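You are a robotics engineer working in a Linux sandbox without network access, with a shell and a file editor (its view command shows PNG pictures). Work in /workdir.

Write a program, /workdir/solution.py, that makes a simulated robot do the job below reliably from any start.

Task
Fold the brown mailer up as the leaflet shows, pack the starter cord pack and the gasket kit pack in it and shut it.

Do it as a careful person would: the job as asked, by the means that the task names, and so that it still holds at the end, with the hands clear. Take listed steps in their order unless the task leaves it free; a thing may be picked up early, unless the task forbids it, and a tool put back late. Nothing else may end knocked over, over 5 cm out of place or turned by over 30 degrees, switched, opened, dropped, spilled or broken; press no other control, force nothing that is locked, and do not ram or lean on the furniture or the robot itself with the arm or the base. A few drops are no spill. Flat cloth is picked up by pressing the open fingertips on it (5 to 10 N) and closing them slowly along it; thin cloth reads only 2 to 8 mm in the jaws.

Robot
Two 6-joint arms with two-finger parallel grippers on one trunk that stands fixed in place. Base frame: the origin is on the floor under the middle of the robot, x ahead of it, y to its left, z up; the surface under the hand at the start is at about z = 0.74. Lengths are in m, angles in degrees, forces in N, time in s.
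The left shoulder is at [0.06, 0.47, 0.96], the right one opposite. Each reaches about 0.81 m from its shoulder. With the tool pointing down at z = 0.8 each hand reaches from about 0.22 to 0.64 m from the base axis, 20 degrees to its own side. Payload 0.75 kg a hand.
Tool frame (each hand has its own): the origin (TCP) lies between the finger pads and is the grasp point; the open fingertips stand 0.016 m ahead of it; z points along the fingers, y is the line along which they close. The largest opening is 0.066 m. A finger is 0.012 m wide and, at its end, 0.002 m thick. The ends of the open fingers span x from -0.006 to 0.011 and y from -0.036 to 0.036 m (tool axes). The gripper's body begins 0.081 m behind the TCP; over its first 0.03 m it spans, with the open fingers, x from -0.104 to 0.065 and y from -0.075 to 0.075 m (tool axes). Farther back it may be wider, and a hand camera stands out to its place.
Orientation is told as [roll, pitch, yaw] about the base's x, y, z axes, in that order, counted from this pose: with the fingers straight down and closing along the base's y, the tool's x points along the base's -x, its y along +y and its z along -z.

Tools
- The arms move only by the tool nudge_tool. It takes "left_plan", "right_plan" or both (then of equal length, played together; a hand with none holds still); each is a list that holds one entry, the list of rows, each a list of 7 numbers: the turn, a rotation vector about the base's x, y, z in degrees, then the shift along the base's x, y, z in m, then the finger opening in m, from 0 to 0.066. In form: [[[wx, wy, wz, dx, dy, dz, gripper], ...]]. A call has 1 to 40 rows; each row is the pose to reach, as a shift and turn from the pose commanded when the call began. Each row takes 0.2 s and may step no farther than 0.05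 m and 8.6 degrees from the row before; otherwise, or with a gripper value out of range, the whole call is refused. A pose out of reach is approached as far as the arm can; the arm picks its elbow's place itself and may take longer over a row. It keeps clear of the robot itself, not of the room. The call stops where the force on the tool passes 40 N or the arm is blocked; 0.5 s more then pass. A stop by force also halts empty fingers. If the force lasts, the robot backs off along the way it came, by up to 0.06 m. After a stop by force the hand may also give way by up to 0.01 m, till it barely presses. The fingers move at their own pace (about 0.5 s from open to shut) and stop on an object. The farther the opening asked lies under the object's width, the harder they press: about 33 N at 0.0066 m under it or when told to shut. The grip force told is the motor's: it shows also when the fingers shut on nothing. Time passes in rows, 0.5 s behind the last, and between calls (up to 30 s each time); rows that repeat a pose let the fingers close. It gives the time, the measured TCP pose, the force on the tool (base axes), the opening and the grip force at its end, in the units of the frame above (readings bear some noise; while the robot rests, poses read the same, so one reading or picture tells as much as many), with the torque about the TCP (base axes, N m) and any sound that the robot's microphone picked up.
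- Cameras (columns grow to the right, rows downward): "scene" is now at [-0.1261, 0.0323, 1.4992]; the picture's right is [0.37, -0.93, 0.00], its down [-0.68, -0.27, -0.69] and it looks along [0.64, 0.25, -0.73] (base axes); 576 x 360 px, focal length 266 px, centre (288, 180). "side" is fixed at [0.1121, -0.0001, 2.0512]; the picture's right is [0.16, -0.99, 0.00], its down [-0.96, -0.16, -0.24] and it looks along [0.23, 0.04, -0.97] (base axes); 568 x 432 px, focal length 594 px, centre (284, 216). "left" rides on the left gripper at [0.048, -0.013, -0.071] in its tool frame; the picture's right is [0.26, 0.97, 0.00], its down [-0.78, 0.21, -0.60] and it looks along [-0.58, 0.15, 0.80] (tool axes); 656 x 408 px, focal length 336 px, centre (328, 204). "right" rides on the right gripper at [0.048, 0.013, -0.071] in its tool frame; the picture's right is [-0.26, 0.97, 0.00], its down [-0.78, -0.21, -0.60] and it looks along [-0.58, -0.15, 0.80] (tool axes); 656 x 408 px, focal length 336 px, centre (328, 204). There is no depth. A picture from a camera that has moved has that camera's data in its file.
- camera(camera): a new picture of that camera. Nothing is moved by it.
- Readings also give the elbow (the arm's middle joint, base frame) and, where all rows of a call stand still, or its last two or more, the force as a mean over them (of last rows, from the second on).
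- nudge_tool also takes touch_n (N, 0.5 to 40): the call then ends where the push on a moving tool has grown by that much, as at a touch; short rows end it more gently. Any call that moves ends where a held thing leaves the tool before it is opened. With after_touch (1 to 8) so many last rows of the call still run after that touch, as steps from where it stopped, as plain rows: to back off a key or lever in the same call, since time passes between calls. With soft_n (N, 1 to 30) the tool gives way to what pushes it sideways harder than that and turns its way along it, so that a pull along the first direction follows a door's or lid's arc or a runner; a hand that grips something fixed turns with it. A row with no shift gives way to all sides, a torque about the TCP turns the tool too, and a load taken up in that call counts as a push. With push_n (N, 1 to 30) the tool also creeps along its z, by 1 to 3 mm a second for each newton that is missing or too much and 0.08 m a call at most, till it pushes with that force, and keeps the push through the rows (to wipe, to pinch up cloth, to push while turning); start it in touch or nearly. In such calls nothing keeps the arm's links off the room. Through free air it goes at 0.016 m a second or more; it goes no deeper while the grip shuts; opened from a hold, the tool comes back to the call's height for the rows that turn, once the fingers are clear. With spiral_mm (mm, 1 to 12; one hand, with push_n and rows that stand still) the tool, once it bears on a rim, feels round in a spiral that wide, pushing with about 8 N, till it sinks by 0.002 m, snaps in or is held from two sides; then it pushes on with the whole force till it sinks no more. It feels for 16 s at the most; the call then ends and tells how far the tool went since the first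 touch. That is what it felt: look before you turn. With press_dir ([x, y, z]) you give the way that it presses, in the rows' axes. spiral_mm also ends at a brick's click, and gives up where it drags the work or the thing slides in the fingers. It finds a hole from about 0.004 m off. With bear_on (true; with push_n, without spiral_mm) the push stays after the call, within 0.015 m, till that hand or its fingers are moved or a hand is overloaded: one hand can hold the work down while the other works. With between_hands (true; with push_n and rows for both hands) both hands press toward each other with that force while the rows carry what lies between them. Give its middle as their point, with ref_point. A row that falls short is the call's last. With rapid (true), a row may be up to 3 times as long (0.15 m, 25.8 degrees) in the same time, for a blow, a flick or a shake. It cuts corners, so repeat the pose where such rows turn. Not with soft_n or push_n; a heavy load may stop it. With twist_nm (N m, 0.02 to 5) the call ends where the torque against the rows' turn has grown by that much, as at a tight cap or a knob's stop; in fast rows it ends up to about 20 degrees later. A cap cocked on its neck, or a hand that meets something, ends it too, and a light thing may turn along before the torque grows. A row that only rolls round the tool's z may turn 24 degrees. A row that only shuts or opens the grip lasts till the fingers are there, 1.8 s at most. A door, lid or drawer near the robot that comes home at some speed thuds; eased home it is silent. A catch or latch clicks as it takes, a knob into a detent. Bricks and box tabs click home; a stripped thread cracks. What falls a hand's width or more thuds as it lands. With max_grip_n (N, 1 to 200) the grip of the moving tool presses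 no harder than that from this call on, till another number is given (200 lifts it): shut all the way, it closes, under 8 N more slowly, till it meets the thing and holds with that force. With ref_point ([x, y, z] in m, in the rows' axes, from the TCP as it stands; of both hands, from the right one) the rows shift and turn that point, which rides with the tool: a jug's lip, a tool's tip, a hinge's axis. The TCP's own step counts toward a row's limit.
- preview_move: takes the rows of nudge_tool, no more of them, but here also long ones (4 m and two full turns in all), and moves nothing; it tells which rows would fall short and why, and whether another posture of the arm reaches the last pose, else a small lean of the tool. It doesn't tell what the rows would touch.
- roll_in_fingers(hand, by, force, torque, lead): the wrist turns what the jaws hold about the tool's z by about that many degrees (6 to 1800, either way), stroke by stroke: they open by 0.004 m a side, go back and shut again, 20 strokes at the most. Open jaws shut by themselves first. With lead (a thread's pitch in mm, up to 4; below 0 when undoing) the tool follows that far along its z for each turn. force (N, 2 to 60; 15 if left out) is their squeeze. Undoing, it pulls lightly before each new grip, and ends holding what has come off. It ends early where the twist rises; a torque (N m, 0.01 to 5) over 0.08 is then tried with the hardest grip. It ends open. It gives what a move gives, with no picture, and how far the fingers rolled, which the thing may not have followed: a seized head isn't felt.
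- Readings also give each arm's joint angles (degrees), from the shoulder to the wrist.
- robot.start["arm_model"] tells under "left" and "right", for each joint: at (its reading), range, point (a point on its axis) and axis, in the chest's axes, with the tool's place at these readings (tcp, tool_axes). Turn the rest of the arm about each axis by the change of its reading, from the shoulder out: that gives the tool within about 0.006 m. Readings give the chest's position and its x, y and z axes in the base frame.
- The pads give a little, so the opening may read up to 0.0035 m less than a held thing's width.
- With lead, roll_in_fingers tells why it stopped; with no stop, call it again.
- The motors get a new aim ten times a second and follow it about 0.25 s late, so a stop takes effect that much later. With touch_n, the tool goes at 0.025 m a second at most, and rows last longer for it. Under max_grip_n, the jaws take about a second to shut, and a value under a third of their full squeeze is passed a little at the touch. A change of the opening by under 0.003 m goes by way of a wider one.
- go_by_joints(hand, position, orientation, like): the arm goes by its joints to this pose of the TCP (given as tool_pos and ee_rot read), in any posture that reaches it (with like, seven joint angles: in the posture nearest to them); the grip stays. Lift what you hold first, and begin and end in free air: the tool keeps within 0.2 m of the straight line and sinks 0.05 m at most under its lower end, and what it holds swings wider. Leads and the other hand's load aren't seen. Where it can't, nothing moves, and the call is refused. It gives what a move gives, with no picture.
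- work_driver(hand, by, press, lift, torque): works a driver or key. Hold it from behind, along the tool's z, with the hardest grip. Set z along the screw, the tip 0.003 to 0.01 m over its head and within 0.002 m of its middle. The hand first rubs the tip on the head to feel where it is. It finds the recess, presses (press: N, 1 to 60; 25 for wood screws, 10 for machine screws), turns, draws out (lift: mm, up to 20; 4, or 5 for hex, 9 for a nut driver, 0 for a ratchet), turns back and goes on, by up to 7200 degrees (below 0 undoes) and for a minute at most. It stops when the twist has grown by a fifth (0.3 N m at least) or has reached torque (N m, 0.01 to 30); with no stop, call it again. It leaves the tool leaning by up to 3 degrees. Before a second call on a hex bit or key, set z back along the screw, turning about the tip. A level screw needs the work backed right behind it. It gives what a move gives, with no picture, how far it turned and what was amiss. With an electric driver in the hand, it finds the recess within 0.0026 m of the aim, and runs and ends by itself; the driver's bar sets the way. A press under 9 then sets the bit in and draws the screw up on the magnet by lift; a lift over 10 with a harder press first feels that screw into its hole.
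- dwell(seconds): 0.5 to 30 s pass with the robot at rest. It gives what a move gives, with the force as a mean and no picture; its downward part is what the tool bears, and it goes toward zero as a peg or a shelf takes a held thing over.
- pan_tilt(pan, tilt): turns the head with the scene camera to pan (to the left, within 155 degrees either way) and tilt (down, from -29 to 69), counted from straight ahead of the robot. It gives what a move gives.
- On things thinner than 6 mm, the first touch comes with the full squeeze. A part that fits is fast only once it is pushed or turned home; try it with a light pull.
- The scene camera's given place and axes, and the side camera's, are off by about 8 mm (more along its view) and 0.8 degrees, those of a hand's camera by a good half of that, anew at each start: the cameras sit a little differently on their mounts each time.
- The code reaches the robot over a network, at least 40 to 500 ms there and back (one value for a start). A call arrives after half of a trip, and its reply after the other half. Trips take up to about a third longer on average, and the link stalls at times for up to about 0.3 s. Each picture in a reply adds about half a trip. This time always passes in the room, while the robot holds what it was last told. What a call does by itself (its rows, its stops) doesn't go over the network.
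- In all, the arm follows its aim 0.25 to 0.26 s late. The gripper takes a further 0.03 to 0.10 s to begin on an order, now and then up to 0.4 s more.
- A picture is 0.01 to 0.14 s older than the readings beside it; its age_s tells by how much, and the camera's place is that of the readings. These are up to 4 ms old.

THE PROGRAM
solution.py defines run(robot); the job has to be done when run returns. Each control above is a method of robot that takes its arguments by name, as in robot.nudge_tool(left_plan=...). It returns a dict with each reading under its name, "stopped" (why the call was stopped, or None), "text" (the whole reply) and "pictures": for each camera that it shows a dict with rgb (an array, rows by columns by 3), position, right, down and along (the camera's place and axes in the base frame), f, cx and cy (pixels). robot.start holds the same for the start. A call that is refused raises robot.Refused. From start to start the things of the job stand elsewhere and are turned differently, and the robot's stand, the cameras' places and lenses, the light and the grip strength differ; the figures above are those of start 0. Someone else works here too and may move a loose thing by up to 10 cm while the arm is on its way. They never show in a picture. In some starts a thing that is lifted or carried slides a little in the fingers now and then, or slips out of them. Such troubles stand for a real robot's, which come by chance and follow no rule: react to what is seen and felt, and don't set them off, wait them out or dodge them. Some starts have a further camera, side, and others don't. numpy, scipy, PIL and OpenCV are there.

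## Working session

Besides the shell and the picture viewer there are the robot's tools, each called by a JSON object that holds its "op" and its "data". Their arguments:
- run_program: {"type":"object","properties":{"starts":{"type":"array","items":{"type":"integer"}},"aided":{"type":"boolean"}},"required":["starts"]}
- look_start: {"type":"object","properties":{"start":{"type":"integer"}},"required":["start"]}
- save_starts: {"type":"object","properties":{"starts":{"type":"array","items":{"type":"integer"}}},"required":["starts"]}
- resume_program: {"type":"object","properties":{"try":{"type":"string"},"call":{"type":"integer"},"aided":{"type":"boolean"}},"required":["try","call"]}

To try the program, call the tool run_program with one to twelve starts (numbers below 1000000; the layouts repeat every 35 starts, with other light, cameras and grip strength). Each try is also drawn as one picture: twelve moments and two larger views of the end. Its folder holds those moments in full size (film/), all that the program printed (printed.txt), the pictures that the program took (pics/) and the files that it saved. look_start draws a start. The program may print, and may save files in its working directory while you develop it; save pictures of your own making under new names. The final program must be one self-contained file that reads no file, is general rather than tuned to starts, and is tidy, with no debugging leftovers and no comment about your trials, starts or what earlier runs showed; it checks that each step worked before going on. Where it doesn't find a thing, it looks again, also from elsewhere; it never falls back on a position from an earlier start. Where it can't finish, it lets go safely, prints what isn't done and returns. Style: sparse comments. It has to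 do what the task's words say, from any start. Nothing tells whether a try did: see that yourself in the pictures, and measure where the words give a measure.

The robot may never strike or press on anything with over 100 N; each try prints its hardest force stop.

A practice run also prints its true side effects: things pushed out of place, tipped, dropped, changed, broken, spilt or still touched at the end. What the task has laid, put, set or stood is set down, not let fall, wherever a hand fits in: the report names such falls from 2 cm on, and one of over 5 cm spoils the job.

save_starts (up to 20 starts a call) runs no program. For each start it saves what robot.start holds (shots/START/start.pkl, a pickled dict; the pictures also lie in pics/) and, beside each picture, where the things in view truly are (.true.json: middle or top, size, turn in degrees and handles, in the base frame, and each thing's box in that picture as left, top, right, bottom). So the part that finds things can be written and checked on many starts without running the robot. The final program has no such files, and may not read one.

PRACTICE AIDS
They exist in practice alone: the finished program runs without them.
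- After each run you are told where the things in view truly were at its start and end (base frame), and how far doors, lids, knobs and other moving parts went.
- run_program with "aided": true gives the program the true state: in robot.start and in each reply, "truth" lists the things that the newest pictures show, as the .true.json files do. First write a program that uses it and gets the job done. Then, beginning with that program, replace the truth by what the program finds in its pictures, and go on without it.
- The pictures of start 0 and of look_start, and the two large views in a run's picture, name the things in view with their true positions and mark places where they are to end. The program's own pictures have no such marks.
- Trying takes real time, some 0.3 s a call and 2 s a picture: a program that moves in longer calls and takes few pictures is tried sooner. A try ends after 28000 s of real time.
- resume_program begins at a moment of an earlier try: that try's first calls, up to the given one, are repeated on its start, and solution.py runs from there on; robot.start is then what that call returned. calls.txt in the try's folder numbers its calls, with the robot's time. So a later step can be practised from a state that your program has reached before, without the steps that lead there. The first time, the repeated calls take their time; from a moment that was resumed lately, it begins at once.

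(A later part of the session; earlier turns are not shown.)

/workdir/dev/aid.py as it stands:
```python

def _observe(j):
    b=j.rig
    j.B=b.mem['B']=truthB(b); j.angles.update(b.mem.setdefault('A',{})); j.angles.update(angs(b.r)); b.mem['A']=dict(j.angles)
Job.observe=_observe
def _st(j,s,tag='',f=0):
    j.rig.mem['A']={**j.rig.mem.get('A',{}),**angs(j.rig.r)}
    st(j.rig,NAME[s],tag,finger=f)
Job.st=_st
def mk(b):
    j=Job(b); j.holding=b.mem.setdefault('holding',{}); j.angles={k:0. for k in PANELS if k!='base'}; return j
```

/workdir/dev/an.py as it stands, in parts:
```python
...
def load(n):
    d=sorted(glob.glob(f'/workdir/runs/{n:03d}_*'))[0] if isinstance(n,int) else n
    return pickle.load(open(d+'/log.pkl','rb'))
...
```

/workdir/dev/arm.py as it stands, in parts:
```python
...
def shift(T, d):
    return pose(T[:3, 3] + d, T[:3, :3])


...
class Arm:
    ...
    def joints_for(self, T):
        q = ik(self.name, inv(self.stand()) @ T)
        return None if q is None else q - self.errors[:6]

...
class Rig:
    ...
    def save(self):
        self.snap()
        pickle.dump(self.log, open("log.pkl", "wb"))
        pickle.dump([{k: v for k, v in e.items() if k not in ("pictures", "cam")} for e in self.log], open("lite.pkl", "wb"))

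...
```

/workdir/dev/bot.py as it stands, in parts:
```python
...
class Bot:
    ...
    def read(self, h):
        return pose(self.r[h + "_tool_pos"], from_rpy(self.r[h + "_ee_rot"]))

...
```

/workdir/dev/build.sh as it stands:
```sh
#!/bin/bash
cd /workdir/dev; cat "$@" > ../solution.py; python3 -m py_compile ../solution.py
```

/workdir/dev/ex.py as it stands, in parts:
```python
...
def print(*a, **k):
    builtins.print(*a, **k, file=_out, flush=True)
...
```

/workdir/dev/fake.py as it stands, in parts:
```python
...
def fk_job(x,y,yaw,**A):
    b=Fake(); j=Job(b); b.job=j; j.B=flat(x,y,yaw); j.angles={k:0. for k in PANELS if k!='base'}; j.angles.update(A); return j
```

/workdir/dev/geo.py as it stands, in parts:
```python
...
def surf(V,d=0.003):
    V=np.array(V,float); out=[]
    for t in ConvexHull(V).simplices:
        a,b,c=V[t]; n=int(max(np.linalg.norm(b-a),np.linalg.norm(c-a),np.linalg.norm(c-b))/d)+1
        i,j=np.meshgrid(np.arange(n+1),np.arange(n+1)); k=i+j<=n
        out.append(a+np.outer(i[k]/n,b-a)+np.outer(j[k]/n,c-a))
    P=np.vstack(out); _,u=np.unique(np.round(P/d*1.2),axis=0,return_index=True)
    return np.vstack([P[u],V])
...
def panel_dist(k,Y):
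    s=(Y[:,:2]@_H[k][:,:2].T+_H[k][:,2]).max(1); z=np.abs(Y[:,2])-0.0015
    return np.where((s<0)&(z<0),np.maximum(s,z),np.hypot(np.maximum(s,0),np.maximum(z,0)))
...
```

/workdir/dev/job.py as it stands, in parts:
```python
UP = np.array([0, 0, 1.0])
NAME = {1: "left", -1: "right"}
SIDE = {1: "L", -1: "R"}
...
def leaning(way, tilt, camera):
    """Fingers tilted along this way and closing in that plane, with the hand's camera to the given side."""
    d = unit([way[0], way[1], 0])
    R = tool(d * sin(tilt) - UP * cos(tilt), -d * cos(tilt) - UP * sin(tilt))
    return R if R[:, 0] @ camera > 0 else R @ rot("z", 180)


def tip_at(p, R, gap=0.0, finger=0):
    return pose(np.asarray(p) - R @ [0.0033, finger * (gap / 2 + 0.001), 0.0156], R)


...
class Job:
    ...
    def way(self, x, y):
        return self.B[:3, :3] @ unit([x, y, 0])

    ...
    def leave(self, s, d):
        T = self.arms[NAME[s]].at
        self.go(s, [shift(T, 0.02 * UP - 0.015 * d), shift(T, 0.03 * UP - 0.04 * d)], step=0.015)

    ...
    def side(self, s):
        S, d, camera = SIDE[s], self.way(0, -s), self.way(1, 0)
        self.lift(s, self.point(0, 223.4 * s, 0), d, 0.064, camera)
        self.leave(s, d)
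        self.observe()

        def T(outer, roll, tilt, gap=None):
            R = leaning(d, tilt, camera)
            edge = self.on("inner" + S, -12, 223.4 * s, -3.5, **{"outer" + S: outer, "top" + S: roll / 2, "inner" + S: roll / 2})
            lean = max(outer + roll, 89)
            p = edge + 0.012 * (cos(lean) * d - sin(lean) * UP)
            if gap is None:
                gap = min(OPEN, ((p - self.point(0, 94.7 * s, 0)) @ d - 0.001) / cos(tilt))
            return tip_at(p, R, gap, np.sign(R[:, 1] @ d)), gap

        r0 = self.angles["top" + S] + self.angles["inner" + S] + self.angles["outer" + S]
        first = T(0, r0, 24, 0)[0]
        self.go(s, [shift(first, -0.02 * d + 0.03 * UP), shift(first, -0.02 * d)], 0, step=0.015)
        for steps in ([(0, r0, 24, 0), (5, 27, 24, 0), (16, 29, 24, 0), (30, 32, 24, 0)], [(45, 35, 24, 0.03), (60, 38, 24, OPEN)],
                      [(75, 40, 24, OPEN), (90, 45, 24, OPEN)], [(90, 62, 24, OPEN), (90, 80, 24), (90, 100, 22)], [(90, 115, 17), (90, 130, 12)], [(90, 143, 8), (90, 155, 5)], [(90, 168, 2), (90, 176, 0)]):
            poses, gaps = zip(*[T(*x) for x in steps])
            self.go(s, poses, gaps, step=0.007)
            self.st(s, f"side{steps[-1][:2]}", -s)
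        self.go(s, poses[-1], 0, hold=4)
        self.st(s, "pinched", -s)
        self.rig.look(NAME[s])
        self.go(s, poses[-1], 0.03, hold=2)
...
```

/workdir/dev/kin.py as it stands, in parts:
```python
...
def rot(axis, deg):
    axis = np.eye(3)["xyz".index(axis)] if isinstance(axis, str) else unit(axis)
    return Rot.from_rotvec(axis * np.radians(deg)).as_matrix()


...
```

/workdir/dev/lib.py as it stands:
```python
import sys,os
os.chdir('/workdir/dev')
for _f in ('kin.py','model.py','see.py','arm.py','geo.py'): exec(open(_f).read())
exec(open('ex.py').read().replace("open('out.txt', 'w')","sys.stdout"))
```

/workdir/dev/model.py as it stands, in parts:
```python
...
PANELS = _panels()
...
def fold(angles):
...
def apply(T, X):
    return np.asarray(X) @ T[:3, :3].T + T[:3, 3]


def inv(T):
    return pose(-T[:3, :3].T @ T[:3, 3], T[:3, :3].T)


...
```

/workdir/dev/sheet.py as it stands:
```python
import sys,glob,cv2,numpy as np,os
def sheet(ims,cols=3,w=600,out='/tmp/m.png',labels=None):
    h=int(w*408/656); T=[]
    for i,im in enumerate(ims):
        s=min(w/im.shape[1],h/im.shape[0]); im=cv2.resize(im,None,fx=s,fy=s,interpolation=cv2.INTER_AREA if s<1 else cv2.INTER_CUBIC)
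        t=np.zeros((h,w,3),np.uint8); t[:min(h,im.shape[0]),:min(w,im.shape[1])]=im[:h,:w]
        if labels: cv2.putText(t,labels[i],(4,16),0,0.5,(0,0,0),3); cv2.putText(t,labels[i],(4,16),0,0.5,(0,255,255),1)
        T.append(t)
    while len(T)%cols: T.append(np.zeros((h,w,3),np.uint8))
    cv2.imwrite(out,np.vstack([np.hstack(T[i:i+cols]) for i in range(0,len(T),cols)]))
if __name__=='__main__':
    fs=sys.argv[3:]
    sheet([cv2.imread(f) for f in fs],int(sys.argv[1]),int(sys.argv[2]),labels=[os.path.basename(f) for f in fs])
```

```bash
cd /workdir/dev; python3 - <<'E'
import pickle
s=pickle.load(open('/workdir/shots/4/start.pkl','rb'))
for j in s['arm_model']['left']['joints'] if isinstance(s['arm_model']['left'],dict) and 'joints' in s['arm_model']['left'] else s['arm_model']['left'].items(): print(j)
for n in (2,4):
    c,blank,b0=pickle.load(open(f'cal_{n}.pkl','rb'))
    print(n,[c[h][0][:6].round(1) for h in c])
E
cat > t28.py <<'E'
from fake import *
for yaw in (-9,0,9):
    j=fk_job(.37,0.0,yaw,front=72,back=70,fearL=72,bearL=72,innerL=5,topL=7); j.rig.box=True; j.rig.skip=('base','innerL','topL','outerL')
    j.ceiling=.11
    print('yaw',yaw); j.side(1)
E
python3 t28.py
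```

```text
('at', [42.45, 15.06, 0.0, 81.13, 0.04, 84.62, 42.38])
('range', [[-175.0, 175.0], [-104.0, 70.0], [0.0, 0.0], [2.0, 178.0], [-175.0, 175.0], [-105.0, 126.0], [-175.0, 175.0]])
('point', [[0.06, 0.47, -0.048], [0.06, 0.47, 0.0], [0.06, 0.47, 0.0], [0.16, 0.3786, 0.2742], [0.3067, 0.2444, 0.2526], [0.38, 0.1773, 0.2418], [0.3789, 0.1782, 0.1371]])
('axis', [[0.0, 0.0, -1.0], [0.675, 0.7379, 0.0], [0.0, 0.0, 0.0], [0.675, 0.7379, 0.0], [-0.7336, 0.671, 0.1079], [0.6749, 0.7379, -0.0007], [0.011, -0.0091, 0.9999]])
('slides', [False, False, False, False, False, False, False])
('tcp', [0.3779, 0.1791, 0.0421])
('tool_axes', [[-0.9999, 0.0003, 0.0102], [0.0004, 1.0, 0.0091], [-0.0102, 0.0091, -0.9999]])
2 [array([-1. , -0. ,  0.1,  1.5,  0.4, -2.8]), array([-2.6, -0.5,  0.4, 10.1, -2.3, -1.9])]
4 [array([ 1.8,  0.2,  0. , -3.9, -1.7,  1.9]), array([ 0.3,  0.4,  0.7, -2.7,  0.4, -4.5])]
yaw -9
pushed  l:q3>101 q4 -0..12 q5 40..63 q6 -162..35 | 
lifted  l:q3>98 q4 10..12 q5 40..48 q6 -159..-154 | l:f+/fearL:13 l:f+/bearL:21
side(30, 32)  l:q3>99 q4 10..43 q5 35..51 q6 -176..178 | 
side(60, 38)  l:q3>106 q4 31..32 q5 45..46 q6 -178..-175 | 
side(90, 45)  l:q3>98 q4 29..29 q5 45..46 q6 -170..-165 | 
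side(90, 100)  l:q3>95 q4 27..29 q5 42..44 q6 -165..-162 | l:f-/fearL:-0 l:f-/bearL:24
side(90, 130)  l:q3>89 q4 13..19 q5 44..47 q6 -155..-149 | l:f-/fearL:-1 l:f-/bearL:20
side(90, 155)  l:q3>85 q4 5..8 q5 49..51 q6 -145..-142 | l:f-/fearL:-1 l:f-/bearL:18
side(90, 176)  l:q3>83 q4 -0..2 q5 54..55 q6 -139..-138 | l:f-/fearL:-1 l:f-/bearL:17 l:f+/fearL:21
pinched  l:q3>83 q4 -0..-0 q5 55..55 q6 -138..-138 | l:f-/fearL:-1 l:f+/fearL:14 l:f-/bearL:18 l:f+/bearL:24
off  l:q3>80 q4 -0..-0 q5 55..67 q6 -138..-138 | l:f-/fearL:-1 l:f-/bearL:16
yaw 0
pushed  l:q3>108 q4 -0..12 q5 34..63 q6 -151..35 | 
lifted  l:q3>104 q4 9..11 q5 35..44 q6 -148..-143 | l:f+/fearL:17 l:f+/bearL:22
side(30, 32)  l:q3>106 q4 9..54 q5 27..46 q6 -174..177 | 
side(60, 38)  l:q3>114 q4 31..33 q5 38..38 q6 -168..-165 | 
side(90, 45)  l:q3>103 q4 27..29 q5 39..39 q6 -159..-155 | 
side(90, 100)  l:q3>99 q4 25..28 q5 36..38 q6 -154..-151 | l:f-/fearL:-0 l:f-/bearL:24
side(90, 130)  l:q3>92 q4 11..18 q5 39..43 q6 -144..-137 | l:f-/fearL:-1 l:f-/bearL:20
side(90, 155)  l:q3>88 q4 4..7 q5 47..49 q6 -133..-131 | l:f-/fearL:-1 l:f-/bearL:18
side(90, 176)  l:q3>86 q4 -0..2 q5 52..54 q6 -129..-128 | l:f-/fearL:-1 l:f-/bearL:17 l:f+/fearL:21
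pinched  l:q3>86 q4 -0..-0 q5 54..54 q6 -128..-128 | l:f-/fearL:-1 l:f+/fearL:14 l:f-/bearL:18 l:f+/bearL:24
off  l:q3>82 q4 -0..-0 q5 54..66 q6 -128..-128 | l:f-/fearL:-1 l:f-/bearL:16
yaw 9
pushed  l:q3>108 q4 -0..10 q5 30..63 q6 -137..35 | 
lifted  l:q3>108 q4 7..10 q5 31..41 q6 -135..-130 | l:f+/fearL:20 l:f+/bearL:21
side(30, 32)  l:q3>111 q4 7..72 q5 19..43 q6 -175..173 | 
side(60, 38)  l:q3>120 q4 29..31 q5 30..31 q6 -156..-152 | 
side(90, 45)  l:q3>107 q4 24..26 q5 33..33 q6 -146..-141 | 
side(90, 100)  l:q3>102 q4 22..24 q5 31..32 q6 -141..-138 | l:f-/fearL:-0 l:f-/bearL:24
side(90, 130)  l:q3>95 q4 9..14 q5 36..41 q6 -130..-125 | l:f-/fearL:-1 l:f-/bearL:20
side(90, 155)  l:q3>90 q4 3..5 q5 45..48 q6 -122..-120 | l:f-/fearL:-1 l:f-/bearL:18
side(90, 176)  l:q3>87 q4 -0..1 q5 51..53 q6 -118..-117 | l:f-/fearL:-1 l:f-/bearL:17 l:f+/fearL:21
pinched  l:q3>87 q4 -0..-0 q5 53..53 q6 -117..-117 | l:f-/fearL:-1 l:f+/fearL:14 l:f-/bearL:18 l:f+/bearL:24
off  l:q3>84 q4 -0..-0 q5 53..65 q6 -117..-117 | l:f-/fearL:-1 l:f-/bearL:16
```

View /workdir/runs/037_start4/film.png

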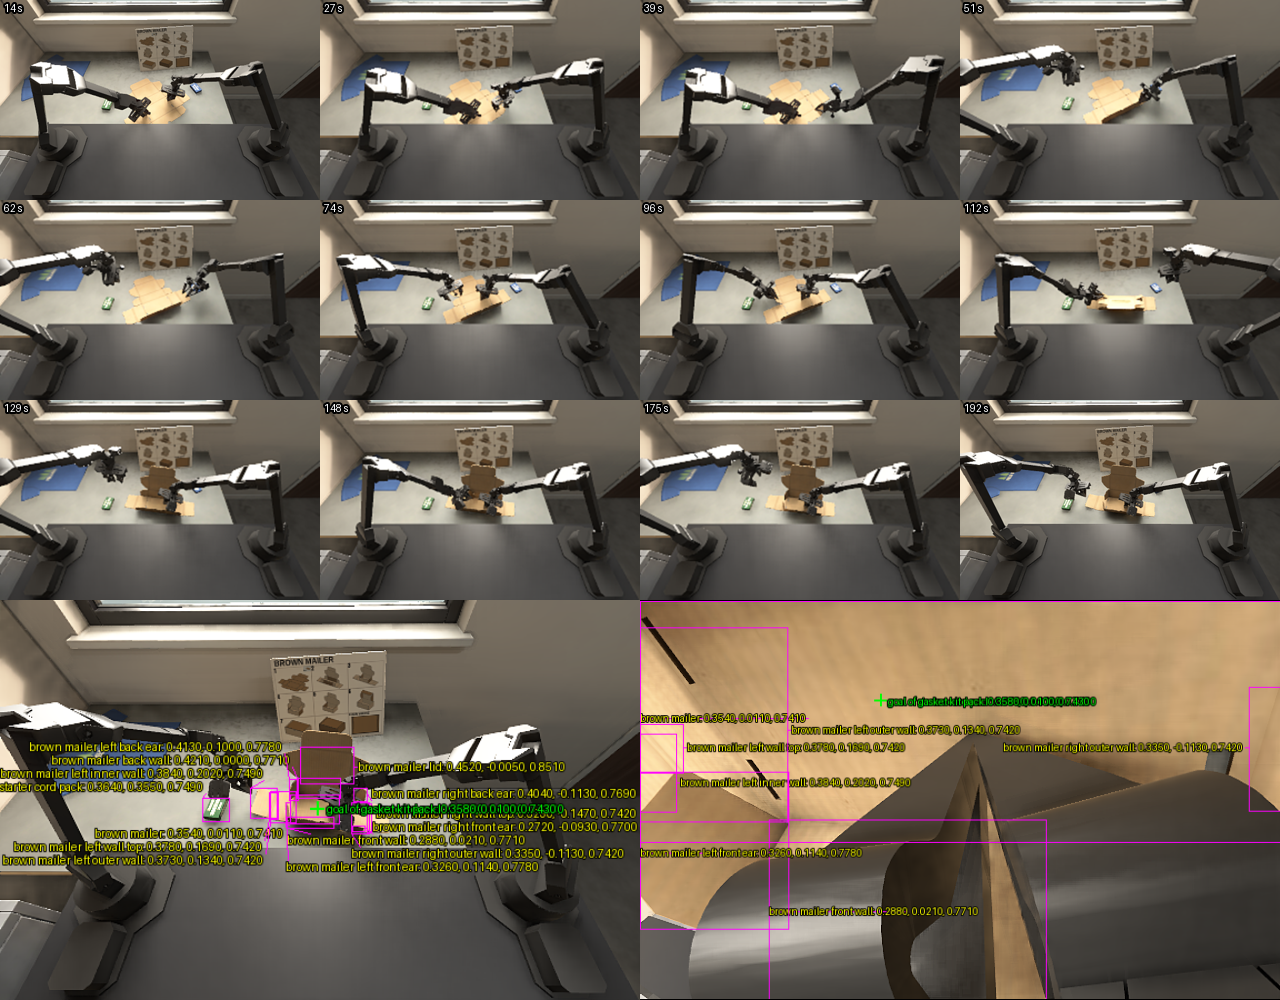

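```bash
cd /workdir/dev; python3 - <<'E'
s=open('job.py').read()
s=s.replace('''        self.leave(s, d)
        self.observe()

        def T(outer, roll, tilt, gap=None):
            R = leaning(d, tilt, camera)
''','''        self.leave(s, d)
        self.observe()
        self.roll(s)

    def eased(self, s, p, R):
        """R, rolled as far as the wrist needs with the hand's camera toward the lid."""
        roll = (self.arms[NAME[s]].joints_for(tip_at(p, R))[5] - 90) % 360 - 270
        return R @ rot("z", -s * max(0, -163 - roll))

    def roll(self, s):
        S, d, camera = SIDE[s], self.way(0, -s), self.way(1, 0)

        def T(outer, roll, tilt, gap=None):
''')
s=s.replace('''            if gap is None:
                gap = min''','''            R = self.eased(s, p, leaning(d, tilt, camera))
            if gap is None:
                gap = min''')
s=s.replace('''        first = T(0, r0, 24, 0)[0]
        self.go(s, [shift(first, -0.02 * d + 0.03 * UP), shift(first, -0.02 * d)], 0, step=0.015)
''','''        p = apply(T(0, r0, 24, 0)[0], [0.0033, 0, 0.0156]) - 0.02 * d
        self.go(s, [tip_at(p + z * UP, self.eased(s, p, leaning(d, 24, camera))) for z in (0.03, 0)], 0, step=0.015)
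''')
open('job.py','w').write(s)
E
python3 t28.py | grep -E "yaw|side\((30|60|90, 45)"
cat > e18.py <<'E'
def go(b,robot):
    j=mk(b); j.observe(); j.ceiling=.11
    j.roll(1)
E
echo "37 71" > resume.txt; ./build.sh kin.py model.py see.py arm.py ex.py job.py aid.py e18.py; tail -4 ../runs/037_start4/calls.txt | cut -c1-200
```

```text
yaw -9
side(30, 32)  l:q3>99 q4 10..43 q5 35..51 q6 -163..-155 | 
side(60, 38)  l:q3>107 q4 31..32 q5 45..46 q6 -169..-166 | 
side(90, 45)  l:q3>98 q4 29..29 q5 45..46 q6 -169..-165 | 
yaw 0
side(30, 32)  l:q3>106 q4 9..54 q5 27..46 q6 -163..-144 | 
side(60, 38)  l:q3>114 q4 31..33 q5 38..38 q6 -166..-165 | 
side(90, 45)  l:q3>103 q4 27..29 q5 39..39 q6 -159..-155 | 
yaw 9
side(30, 32)  l:q3>111 q4 7..71 q5 19..43 q6 -163..-131 | 
side(60, 38)  l:q3>120 q4 29..31 q5 30..31 q6 -156..-152 | 
side(90, 45)  l:q3>107 q4 24..26 q5 33..33 q6 -146..-141 | 
69 183.5 s nudge_tool
70 189.0 s nudge_tool
71 190.6 s nudge_tool
72 192.0 s nudge_tool
```

{"op": "resume_program", "data": {"try": "037_start4", "call": 71, "aided": true}}

```text
start 4: the program crashed; ended at 191 s after 1 calls; force stops 1, the hardest at 44 N; side effects: mailer is still touched; picture: runs/038_start4/film.png
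truly, at the start (base frame, m): brown mailer middle [0.304, -0.021, 0.741], turned -88.0 degrees; starter cord pack middle [0.364, 0.355, 0.749], turned -8.0 degrees; brown mailer inside top [0.308, -0.021, 0.743], turned -88.0 degrees; gasket kit pack middle [0.498, -0.245, 0.749], turned 27.0 degrees; brown mailer left back ear middle [0.386, 0.097, 0.741], turned to 0.0 degrees (shut 90.0, open 0.0); brown mailer left inner wall middle [0.296, 0.173, 0.741], turned to 0.0 degrees (shut 90.0, open 0.0); brown mailer left wall top middle [0.297, 0.139, 0.741], turned to 0.0 degrees (shut 90.0, open 0.0); brown mailer left outer wall middle [0.299, 0.104, 0.741], turned to -0.0 degrees (shut 90.0, open 0.0); brown mailer left lid wing middle [0.474, 0.091, 0.741], turned to 0.0 degrees (shut 90.0, open 0.0); brown mailer right outer wall middle [0.309, -0.146, 0.741], turned to -0.0 degrees (shut 90.0, open 0.0); brown mailer right front ear middle [0.222, -0.14, 0.741], turned to -0.0 degrees (shut 90.0, open 0.0); brown mailer left front ear middle [0.213, 0.09, 0.741], turned to -0.0 degrees (shut 90.0, open 0.0); brown mailer front wall middle [0.217, -0.025, 0.741], turned to 0.0 degrees (shut 90.0, open 0.0); brown mailer back wall middle [0.392, -0.017, 0.741], turned to -0.0 degrees (shut 90.0, open 0.0); brown mailer right wall top middle [0.311, -0.181, 0.741], turned to 0.0 degrees (shut 90.0, open 0.0); brown mailer right back ear middle [0.396, -0.132, 0.741], turned to 0.0 degrees (shut 90.0, open 0.0)
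truly, at the end (base frame, m): brown mailer middle [0.353, 0.009, 0.741], turned -98.0 degrees; starter cord pack middle [0.364, 0.355, 0.749], turned -8.0 degrees; brown mailer inside top [0.357, 0.008, 0.743], turned -98.0 degrees; gasket kit pack middle [0.498, -0.245, 0.749], turned 27.0 degrees; brown mailer left inner wall middle [0.38, 0.201, 0.742], turned to -0.4 degrees (shut 90.0, open 0.0); brown mailer front wall middle [0.287, 0.018, 0.771], turned to 70.4 degrees (shut 90.0, open 0.0); brown mailer left wall top middle [0.375, 0.167, 0.742], turned to -0.1 degrees (shut 90.0, open 0.0); brown mailer back wall middle [0.421, 0.0, 0.771], turned to 67.8 degrees (shut 90.0, open 0.0); brown mailer right outer wall middle [0.336, -0.115, 0.742], turned to 0.3 degrees (shut 90.0, open 0.0); brown mailer right front ear middle [0.272, -0.096, 0.77], turned to 2.3 degrees (shut 90.0, open 0.0); brown mailer right back ear middle [0.405, -0.114, 0.769], turned to -1.1 degrees (shut 90.0, open 0.0); brown mailer left outer wall middle [0.37, 0.133, 0.742], turned to 0.3 degrees (shut 90.0, open 0.0); brown mailer right wall top middle [0.331, -0.149, 0.742], turned to 0.5 degrees (shut 90.0, open 0.0); brown mailer left front ear middle [0.322, 0.112, 0.778], turned to 70.4 degrees (shut 90.0, open 0.0); brown mailer left back ear middle [0.412, 0.099, 0.778], turned to 72.9 degrees (shut 90.0, open 0.0); brown mailer lid middle [0.453, -0.005, 0.851], turned to 0.1 degrees (shut 90.0, open 0.0)
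truly, parts that move: brown mailer left back ear turns from 90 (shut) to 0 (open) degrees: 0 at the start, -23.1 to 144.5 on the way, 72.9 at the end; brown mailer left inner wall turns from 90 (shut) to 0 (open) degrees: 0 at the start, -0.5 to 0.1 on the way, -0.4 at the end; brown mailer left wall top turns from 90 (shut) to 0 (open) degrees: 0 at the start, -0.1 to 0.1 on the way, -0.1 at the end; brown mailer left outer wall turns from 90 (shut) to 0 (open) degrees: -0 at the start, -0 to 1.5 on the way, 0.3 at the end; brown mailer left lid wing turns from 90 (shut) to 0 (open) degrees: 0 at the start, 0 to 0.9 on the way, 0.8 at the end; brown mailer right outer wall turns from 90 (shut) to 0 (open) degrees: -0 at the start, -0 to 2 on the way, 0.3 at the end; brown mailer right front ear turns from 90 (shut) to 0 (open) degrees: -0 at the start, -22.8 to 49.5 on the way, 2.3 at the end; brown mailer left front ear turns from 90 (shut) to 0 (open) degrees: -0 at the start, -11.2 to 138.7 on the way, 70.4 at the end
Traceback (most recent call last):
  File "solution.py", line 533, in run
    try: go(b,robot)
         ~~^^^^^^^^^
  File "solution.py", line 786, in go
    j.roll(1)
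    ~~~~~~^^^
  File "solution.py", line 757, in roll
    self.go(s, [tip_at(p + z * UP, self.eased(s, p, leaning(d, 24, camera))) for z in (0.03, 0)], 0, step=0.015)
    ~~~~~~~^^^^^^^^^^^^^^^^^^^^^^^^^^^^^^^^^^^^^^^^^^^^^^^^^^^^^^^^^^^^^^^^^^^^^^^^^^^^^^^^^^^^^^^^^^^^^^^^^^^^^
  File "solution.py", line 601, in go
    raise Failed(f"the {h} hand was stopped")
<run_path>.Failed: the left hand was stopped
```

```bash
cat $(ls -d /workdir/runs/* | tail -1)/out.txt
```

```text
resumed 37 71 187.7 190.6
STOP stopped in row 10 (left hand): the force on the tool passed its limit at 44 N (the readings are from after the stop); the commanded pose is now the measured one
```

```bash
cd /workdir/dev; python3 - <<'E'
s=open('ex.py').read()
s=s.replace('''    try: go(b,robot)
    finally: b.save()''','''    try: go(b,robot)
    except Exception:
        import traceback; print(traceback.format_exc()[-700:])
    finally: b.save()''')
open('ex.py','w').write(s)
E
cat > e18.py <<'E'
def go(b,robot):
    j=mk(b); j.observe(); j.ceiling=.11
    j.side(1)
E
echo "37 71" > resume.txt; ./build.sh kin.py model.py see.py arm.py ex.py job.py aid.py e18.py
```

```text
(no output)
```

{"op": "resume_program", "data": {"try": "037_start4", "call": 71, "aided": true}}

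```text
start 4: the program ran to its end; ended at 225 s after 17 calls; force stops 0; side effects: mailer is still touched; mailer left inner is still touched; picture: runs/039_start4/film.png
truly, at the start (base frame, m): brown mailer middle [0.304, -0.021, 0.741], turned -88.0 degrees; starter cord pack middle [0.364, 0.355, 0.749], turned -8.0 degrees; brown mailer inside top [0.308, -0.021, 0.743], turned -88.0 degrees; gasket kit pack middle [0.498, -0.245, 0.749], turned 27.0 degrees; brown mailer left back ear middle [0.386, 0.097, 0.741], turned to 0.0 degrees (shut 90.0, open 0.0); brown mailer left inner wall middle [0.296, 0.173, 0.741], turned to 0.0 degrees (shut 90.0, open 0.0); brown mailer left wall top middle [0.297, 0.139, 0.741], turned to 0.0 degrees (shut 90.0, open 0.0); brown mailer left outer wall middle [0.299, 0.104, 0.741], turned to -0.0 degrees (shut 90.0, open 0.0); brown mailer left lid wing middle [0.474, 0.091, 0.741], turned to 0.0 degrees (shut 90.0, open 0.0); brown mailer right outer wall middle [0.309, -0.146, 0.741], turned to -0.0 degrees (shut 90.0, open 0.0); brown mailer right front ear middle [0.222, -0.14, 0.741], turned to -0.0 degrees (shut 90.0, open 0.0); brown mailer left front ear middle [0.213, 0.09, 0.741], turned to -0.0 degrees (shut 90.0, open 0.0); brown mailer front wall middle [0.217, -0.025, 0.741], turned to 0.0 degrees (shut 90.0, open 0.0); brown mailer back wall middle [0.392, -0.017, 0.741], turned to -0.0 degrees (shut 90.0, open 0.0); brown mailer right wall top middle [0.311, -0.181, 0.741], turned to 0.0 degrees (shut 90.0, open 0.0); brown mailer right back ear middle [0.396, -0.132, 0.741], turned to 0.0 degrees (shut 90.0, open 0.0)
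truly, at the end (base frame, m): brown mailer middle [0.353, 0.01, 0.741], turned -98.0 degrees; starter cord pack middle [0.364, 0.355, 0.749], turned -8.0 degrees; brown mailer inside top [0.357, 0.009, 0.743], turned -98.0 degrees; gasket kit pack middle [0.498, -0.245, 0.749], turned 27.0 degrees; brown mailer left inner wall middle [0.366, 0.102, 0.808], turned to 94.1 degrees (shut 90.0, open 0.0); brown mailer left wall top middle [0.37, 0.132, 0.801], turned to 15.8 degrees (shut 90.0, open 0.0); brown mailer front wall middle [0.286, 0.019, 0.771], turned to 69.6 degrees (shut 90.0, open 0.0); brown mailer left front ear middle [0.322, 0.11, 0.778], turned to 77.6 degrees (shut 90.0, open 0.0); brown mailer left outer wall middle [0.368, 0.117, 0.77], turned to 62.6 degrees (shut 90.0, open 0.0); brown mailer left back ear middle [0.412, 0.098, 0.779], turned to 76.3 degrees (shut 90.0, open 0.0); brown mailer right outer wall middle [0.335, -0.114, 0.742], turned to 0.6 degrees (shut 90.0, open 0.0); brown mailer back wall middle [0.421, 0.0, 0.771], turned to 66.9 degrees (shut 90.0, open 0.0); brown mailer right front ear middle [0.271, -0.095, 0.77], turned to 2.2 degrees (shut 90.0, open 0.0); brown mailer left lid wing middle [0.469, 0.1, 0.85], turned to 0.7 degrees (shut 90.0, open 0.0); brown mailer right back ear middle [0.405, -0.114, 0.769], turned to -1.0 degrees (shut 90.0, open 0.0); brown mailer right wall top middle [0.33, -0.148, 0.742], turned to 0.4 degrees (shut 90.0, open 0.0)
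truly, parts that move: brown mailer left back ear turns from 90 (shut) to 0 (open) degrees: 0 at the start, 0 to 95.6 on the way, 76.3 at the end; brown mailer left inner wall turns from 90 (shut) to 0 (open) degrees: 0 at the start, -0.5 to 114.5 on the way, 94.1 at the end; brown mailer left wall top turns from 90 (shut) to 0 (open) degrees: 0 at the start, -0.1 to 25.3 on the way, 15.8 at the end; brown mailer left outer wall turns from 90 (shut) to 0 (open) degrees: -0 at the start, -0 to 92 on the way, 62.6 at the end; brown mailer left lid wing turns from 90 (shut) to 0 (open) degrees: 0 at the start, 0 to 0.8 on the way, 0.7 at the end; brown mailer right outer wall turns from 90 (shut) to 0 (open) degrees: -0 at the start, -0 to 0.6 on the way, 0.6 at the end; brown mailer right front ear turns from 90 (shut) to 0 (open) degrees: -0 at the start, -0 to 2.3 on the way, 2.2 at the end; brown mailer left front ear turns from 90 (shut) to 0 (open) degrees: -0 at the start, -0 to 95.7 on the way, 77.6 at the end
```

```bash
cat $(ls -d /workdir/runs/* | tail -1)/out.txt
```

```text
resumed 37 71 187.7 190.6
#74 pushed l tip (-0.2,222.9,0.5) push (-0.4,-5.7,-4.2) F15 g66 (353,9,-8) back=68 bearL=73 bearR=-1 fearL=70 fearR=2 front=70 
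#75 lifted l tip (0.4,198.2,51.9) push (-0.0,-3.6,-4.9) F7 g66 (353,9,-8) back=68 bearL=73 bearR=-1 fearL=70 fearR=2 front=70 innerL=37 topL=17 wingL=1 
#78 side(30, 32) l tip (-12.7,186.2,76.2) push (-0.2,-0.3,0.5) F9 g0 (353,9,-8) back=68 bearL=73 bearR=-1 fearL=70 fearR=2 front=70 innerL=31 outerL=19 topL=14 wingL=1 
#79 side(60, 38) l tip (-22.3,186.3,82.9) push (0.1,-1.5,0.2) F10 g66 (353,8,-8) back=68 bearL=73 bearR=-1 fearL=72 fearR=2 front=70 innerL=32 outerL=53 topL=15 wingL=1 
#80 side(90, 45) l tip (-11.8,122.6,80.2) push (0.2,-1.4,-0.9) F10 g66 (353,8,-8) back=67 bearL=89 bearR=-1 fearL=89 fearR=2 front=69 innerL=29 outerL=89 topL=13 wingL=1 
#81 side(90, 100) l tip (-10.9,95.6,43.2) push (-0.0,-0.8,-1.6) F12 g58 (353,8,-8) back=67 bearL=96 bearR=-1 fearL=96 fearR=2 front=69 innerL=75 outerL=92 topL=21 
#82 side(90, 130) l tip (-11.9,94.3,33.5) push (1.2,-1.2,-5.0) F12 g47 (353,8,-8) back=67 bearL=89 bearR=-1 fearL=89 fearR=2 front=69 innerL=108 outerL=88 topL=16 
#83 side(90, 155) l tip (-11.4,91.9,35.3) push (3.8,-2.1,-15.6) F24 g36 (353,8,-8) back=66 bearL=92 bearR=-1 fearL=92 fearR=2 front=69 innerL=114 outerL=91 topL=20 
#84 side(90, 176) l tip (-11.2,92.7,37.2) push (4.1,0.3,-20.0) F28 g35 (353,8,-8) back=67 bearL=89 bearR=-1 fearL=89 fearR=2 front=69 innerL=112 outerL=90 topL=24 
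#85 pinched l tip (-11.0,92.7,37.2) push (4.1,0.4,-20.0) F29 g35 (353,8,-8) back=67 bearL=89 bearR=-1 fearL=89 fearR=2 front=69 innerL=111 outerL=89 topL=25 
STOP stopped in row 4 (left hand): the held thing left the tool; the commanded pose is now the measured one
Traceback (most recent call last):
  File "solution.py", line 533, in run
    try: go(b,robot)
         ~~^^^^^^^^^
  File "solution.py", line 788, in go
    j.side(1)
    ~~~~~~^^^
  File "solution.py", line 738, in side
    self.roll(s)
    ~~~~~~~~~^^^
  File "solution.py", line 769, in roll
    self.go(s, shift(poses[-1], 0.09 * UP))
    ~~~~~~~^^^^^^^^^^^^^^^^^^^^^^^^^^^^^^^^
  File "solution.py", line 603, in go
    raise Failed(f"the {h} hand was stopped")
<run_path>.Failed: the left hand was stopped
```

```bash
cd /workdir/runs/039_start4; ls pics film; cd /workdir/dev; python3 sheet.py 2 650 ../runs/039_start4/pics/*left.png ../runs/039_start4/film/*11*.png; python3 - <<'E'
import pickle
L=pickle.load(open('/workdir/runs/039_start4/lite.pkl','rb'))
for t in L[84]['truth']:
    if 'left' in t['name'] or 'wall' in t['name']: print({k:v for k,v in t.items() if k not in('box',)})
E
```

```text
film:
00_186s.png
01_186s.png
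02_198s.png
03_198s.png
04_198s.png
05_209s.png
06_209s.png
07_221s.png
08_221s.png
09_221s.png
10_225s.png
11_225s.png

pics:
117_left.json
117_left.png
{'name': 'brown mailer left inner wall', 'centre': [0.363, 0.077, 0.788], 'handles': [[0.36, 0.061, 0.772]], 'moves': 'turns', 'axis': [0.99, -0.14, 0.0], 'pivot': [0.366, 0.098, 0.811], 'now': 111.1, 'shut_open': [90.0, 0.0]}
{'name': 'brown mailer left wall top', 'centre': [0.366, 0.1, 0.808], 'moves': 'turns', 'axis': [0.99, -0.14, 0.0], 'pivot': [0.366, 0.101, 0.804], 'now': 25.3, 'shut_open': [90.0, 0.0]}
{'name': 'brown mailer left outer wall', 'centre': [0.366, 0.101, 0.773], 'moves': 'turns', 'axis': [0.99, -0.14, 0.0], 'pivot': [0.366, 0.101, 0.741], 'now': 89.4, 'shut_open': [90.0, 0.0]}
{'name': 'brown mailer left front ear', 'centre': [0.322, 0.104, 0.778], 'handles': [[0.342, 0.101, 0.782]], 'moves': 'turns', 'axis': [0.35, -0.05, -0.94], 'pivot': [0.298, 0.107, 0.772], 'now': 89.3, 'shut_open': [90.0, 0.0]}
{'name': 'brown mailer front wall', 'centre': [0.286, 0.018, 0.771], 'moves': 'turns', 'axis': [0.14, 0.99, 0.0], 'pivot': [0.297, 0.016, 0.741], 'now': 69.4, 'shut_open': [90.0, 0.0]}
{'name': 'brown mailer left back ear', 'centre': [0.411, 0.091, 0.779], 'handles': [[0.391, 0.094, 0.783]], 'moves': 'turns', 'axis': [0.39, -0.06, 0.92], 'pivot': [0.434, 0.088, 0.771], 'now': 89.3, 'shut_open': [90.0, 0.0]}
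{'name': 'brown mailer back wall', 'centre': [0.421, -0.001, 0.771], 'moves': 'turns', 'axis': [-0.14, -0.99, 0.0], 'pivot': [0.409, 0.0, 0.741], 'now': 66.7, 'shut_open': [90.0, 0.0]}
{'name': 'brown mailer right outer wall', 'centre': [0.335, -0.116, 0.742], 'moves': 'turns', 'axis': [-0.99, 0.14, 0.0], 'pivot': [0.34, -0.084, 0.741], 'now': 0.3, 'shut_open': [90.0, 0.0]}
{'name': 'brown mailer right wall top', 'centre': [0.33, -0.15, 0.742], 'moves': 'turns', 'axis': [-0.99, 0.14, 0.0], 'pivot': [0.331, -0.147, 0.742], 'now': 0.5, 'shut_open': [90.0, 0.0]}
{'name': 'brown mailer left lid wing', 'centre': [0.47, 0.098, 0.85], 'handles': [[0.477, 0.12, 0.861]], 'moves': 'turns', 'axis': [0.39, -0.06, 0.92], 'pivot': [0.466, 0.075, 0.848], 'now': 0.7, 'shut_open': [90.0, 0.0]}
```

View /tmp/m.png

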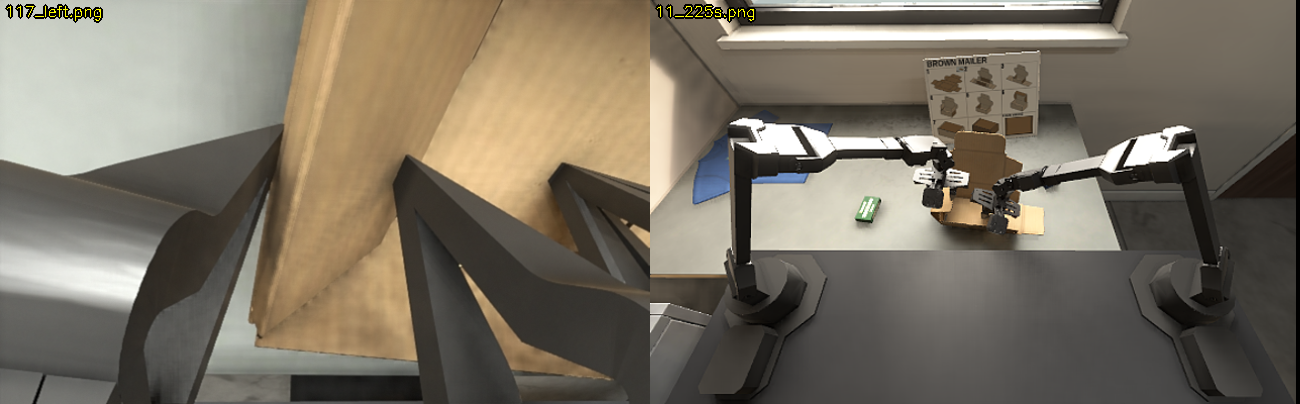

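```bash
cd /workdir/dev; cat > t29.py <<'E'
from lib import *
import itertools
def solid(k):
    P=PANELS[k][3]; return surf(np.vstack([P+[0,0,.0015],P-[0,0,.0015]]),0.0007)
S={k:solid(k) for k in ('fearL','bearL','topL','innerL')}
def chk(A):
    F=fold(A); out=[]
    for a in ('fearL','bearL'):
        X=apply(F[a],S[a])
        for b in ('outerL','topL','innerL'):
            d=panel_dist(b,apply(inv(F[b]),X)); i=d.argmin(); out.append(f'{a}/{b} {d[i]*1000:.1f} at {(X[i]*1000).round(0)}')
    print(A,'\n  ','; '.join(out))
chk(dict(front=69.4,back=66.7,fearL=89.3,bearL=89.3,outerL=89.4,topL=25.3,innerL=111.1))
chk(dict(front=69,back=67,fearL=96,bearL=96,outerL=92,topL=21,innerL=75))
for w in (68,75,80,85,90):
    F=fold(dict(back=w,bearL=90)); X=apply(F['bearL'],S['bearL']); m=abs(X[:,0])<.0534; i=X[m,2].argmax(); print(w,(X[m][i]*1000).round(1))
E
python3 t29.py; python3 - <<'E'
import pickle
L=pickle.load(open('/workdir/runs/039_start4/lite.pkl','rb'))
for i in range(76,86): print(i+1,L[i]['time'],L[i]['left_ft_force'],L[i]['left_grasp_force'],L[i]['right_ft_force'])
E
```

```text
{'front': 69.4, 'back': 66.7, 'fearL': 89.3, 'bearL': 89.3, 'outerL': 89.4, 'topL': 25.3, 'innerL': 111.1} 
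   fearL/outerL -0.2 at [-13.  92.  20.]; fearL/topL -0.2 at [-53.  92.  64.]; fearL/innerL 0.4 at [-53.  89.  64.]; bearL/outerL -0.2 at [14. 92. 22.]; bearL/topL -0.1 at [53. 92. 64.]; bearL/innerL 0.6 at [53. 89. 64.]
{'front': 69, 'back': 67, 'fearL': 96, 'bearL': 96, 'outerL': 92, 'topL': 21, 'innerL': 75} 
   fearL/outerL 0.1 at [-57.  91.   3.]; fearL/topL 0.0 at [-53.  89.  64.]; fearL/innerL 3.2 at [-54.  86.  64.]; bearL/outerL 0.1 at [58. 91.  3.]; bearL/topL 0.3 at [54. 89. 64.]; bearL/innerL 3.4 at [54. 86. 64.]
68 [53.1 91.5 64.3]
75 [46.7 91.5 63.7]
80 [41.1 91.5 62.6]
85 [35.7 91.5 61. ]
90 [53.1 91.5 60.6]
77 202.7 [-6.2, 1.7, 5.7] 23.2 [0.7, 1.4, 17.7]
78 206.7 [-0.8, 1.9, -8.3] 22.9 [1.8, -0.1, 18.4]
79 209.0 [-7.2, 6.2, 0.3] 0.3 [1.9, 1.6, 18.3]
80 211.8 [-6.8, 7.0, 3.2] 0.0 [1.9, 0.8, 18.1]
81 214.9 [-7.5, 8.5, 3.5] 0.1 [1.5, 1.4, 18.7]
82 216.6 [-8.6, 6.9, 3.3] 1.0 [1.9, 1.0, 18.4]
83 217.9 [-10.2, 11.4, 18.7] 27.2 [2.2, 2.0, 17.3]
84 219.1 [-14.1, 11.9, 21.1] 24.8 [2.4, 1.8, 17.6]
85 220.9 [-1.6, -5.7, 28.8] 24.7 [3.1, 2.2, 17.1]
86 220.901 [-1.6, -5.7, 28.8] 24.7 [3.1, 2.2, 17.1]
```

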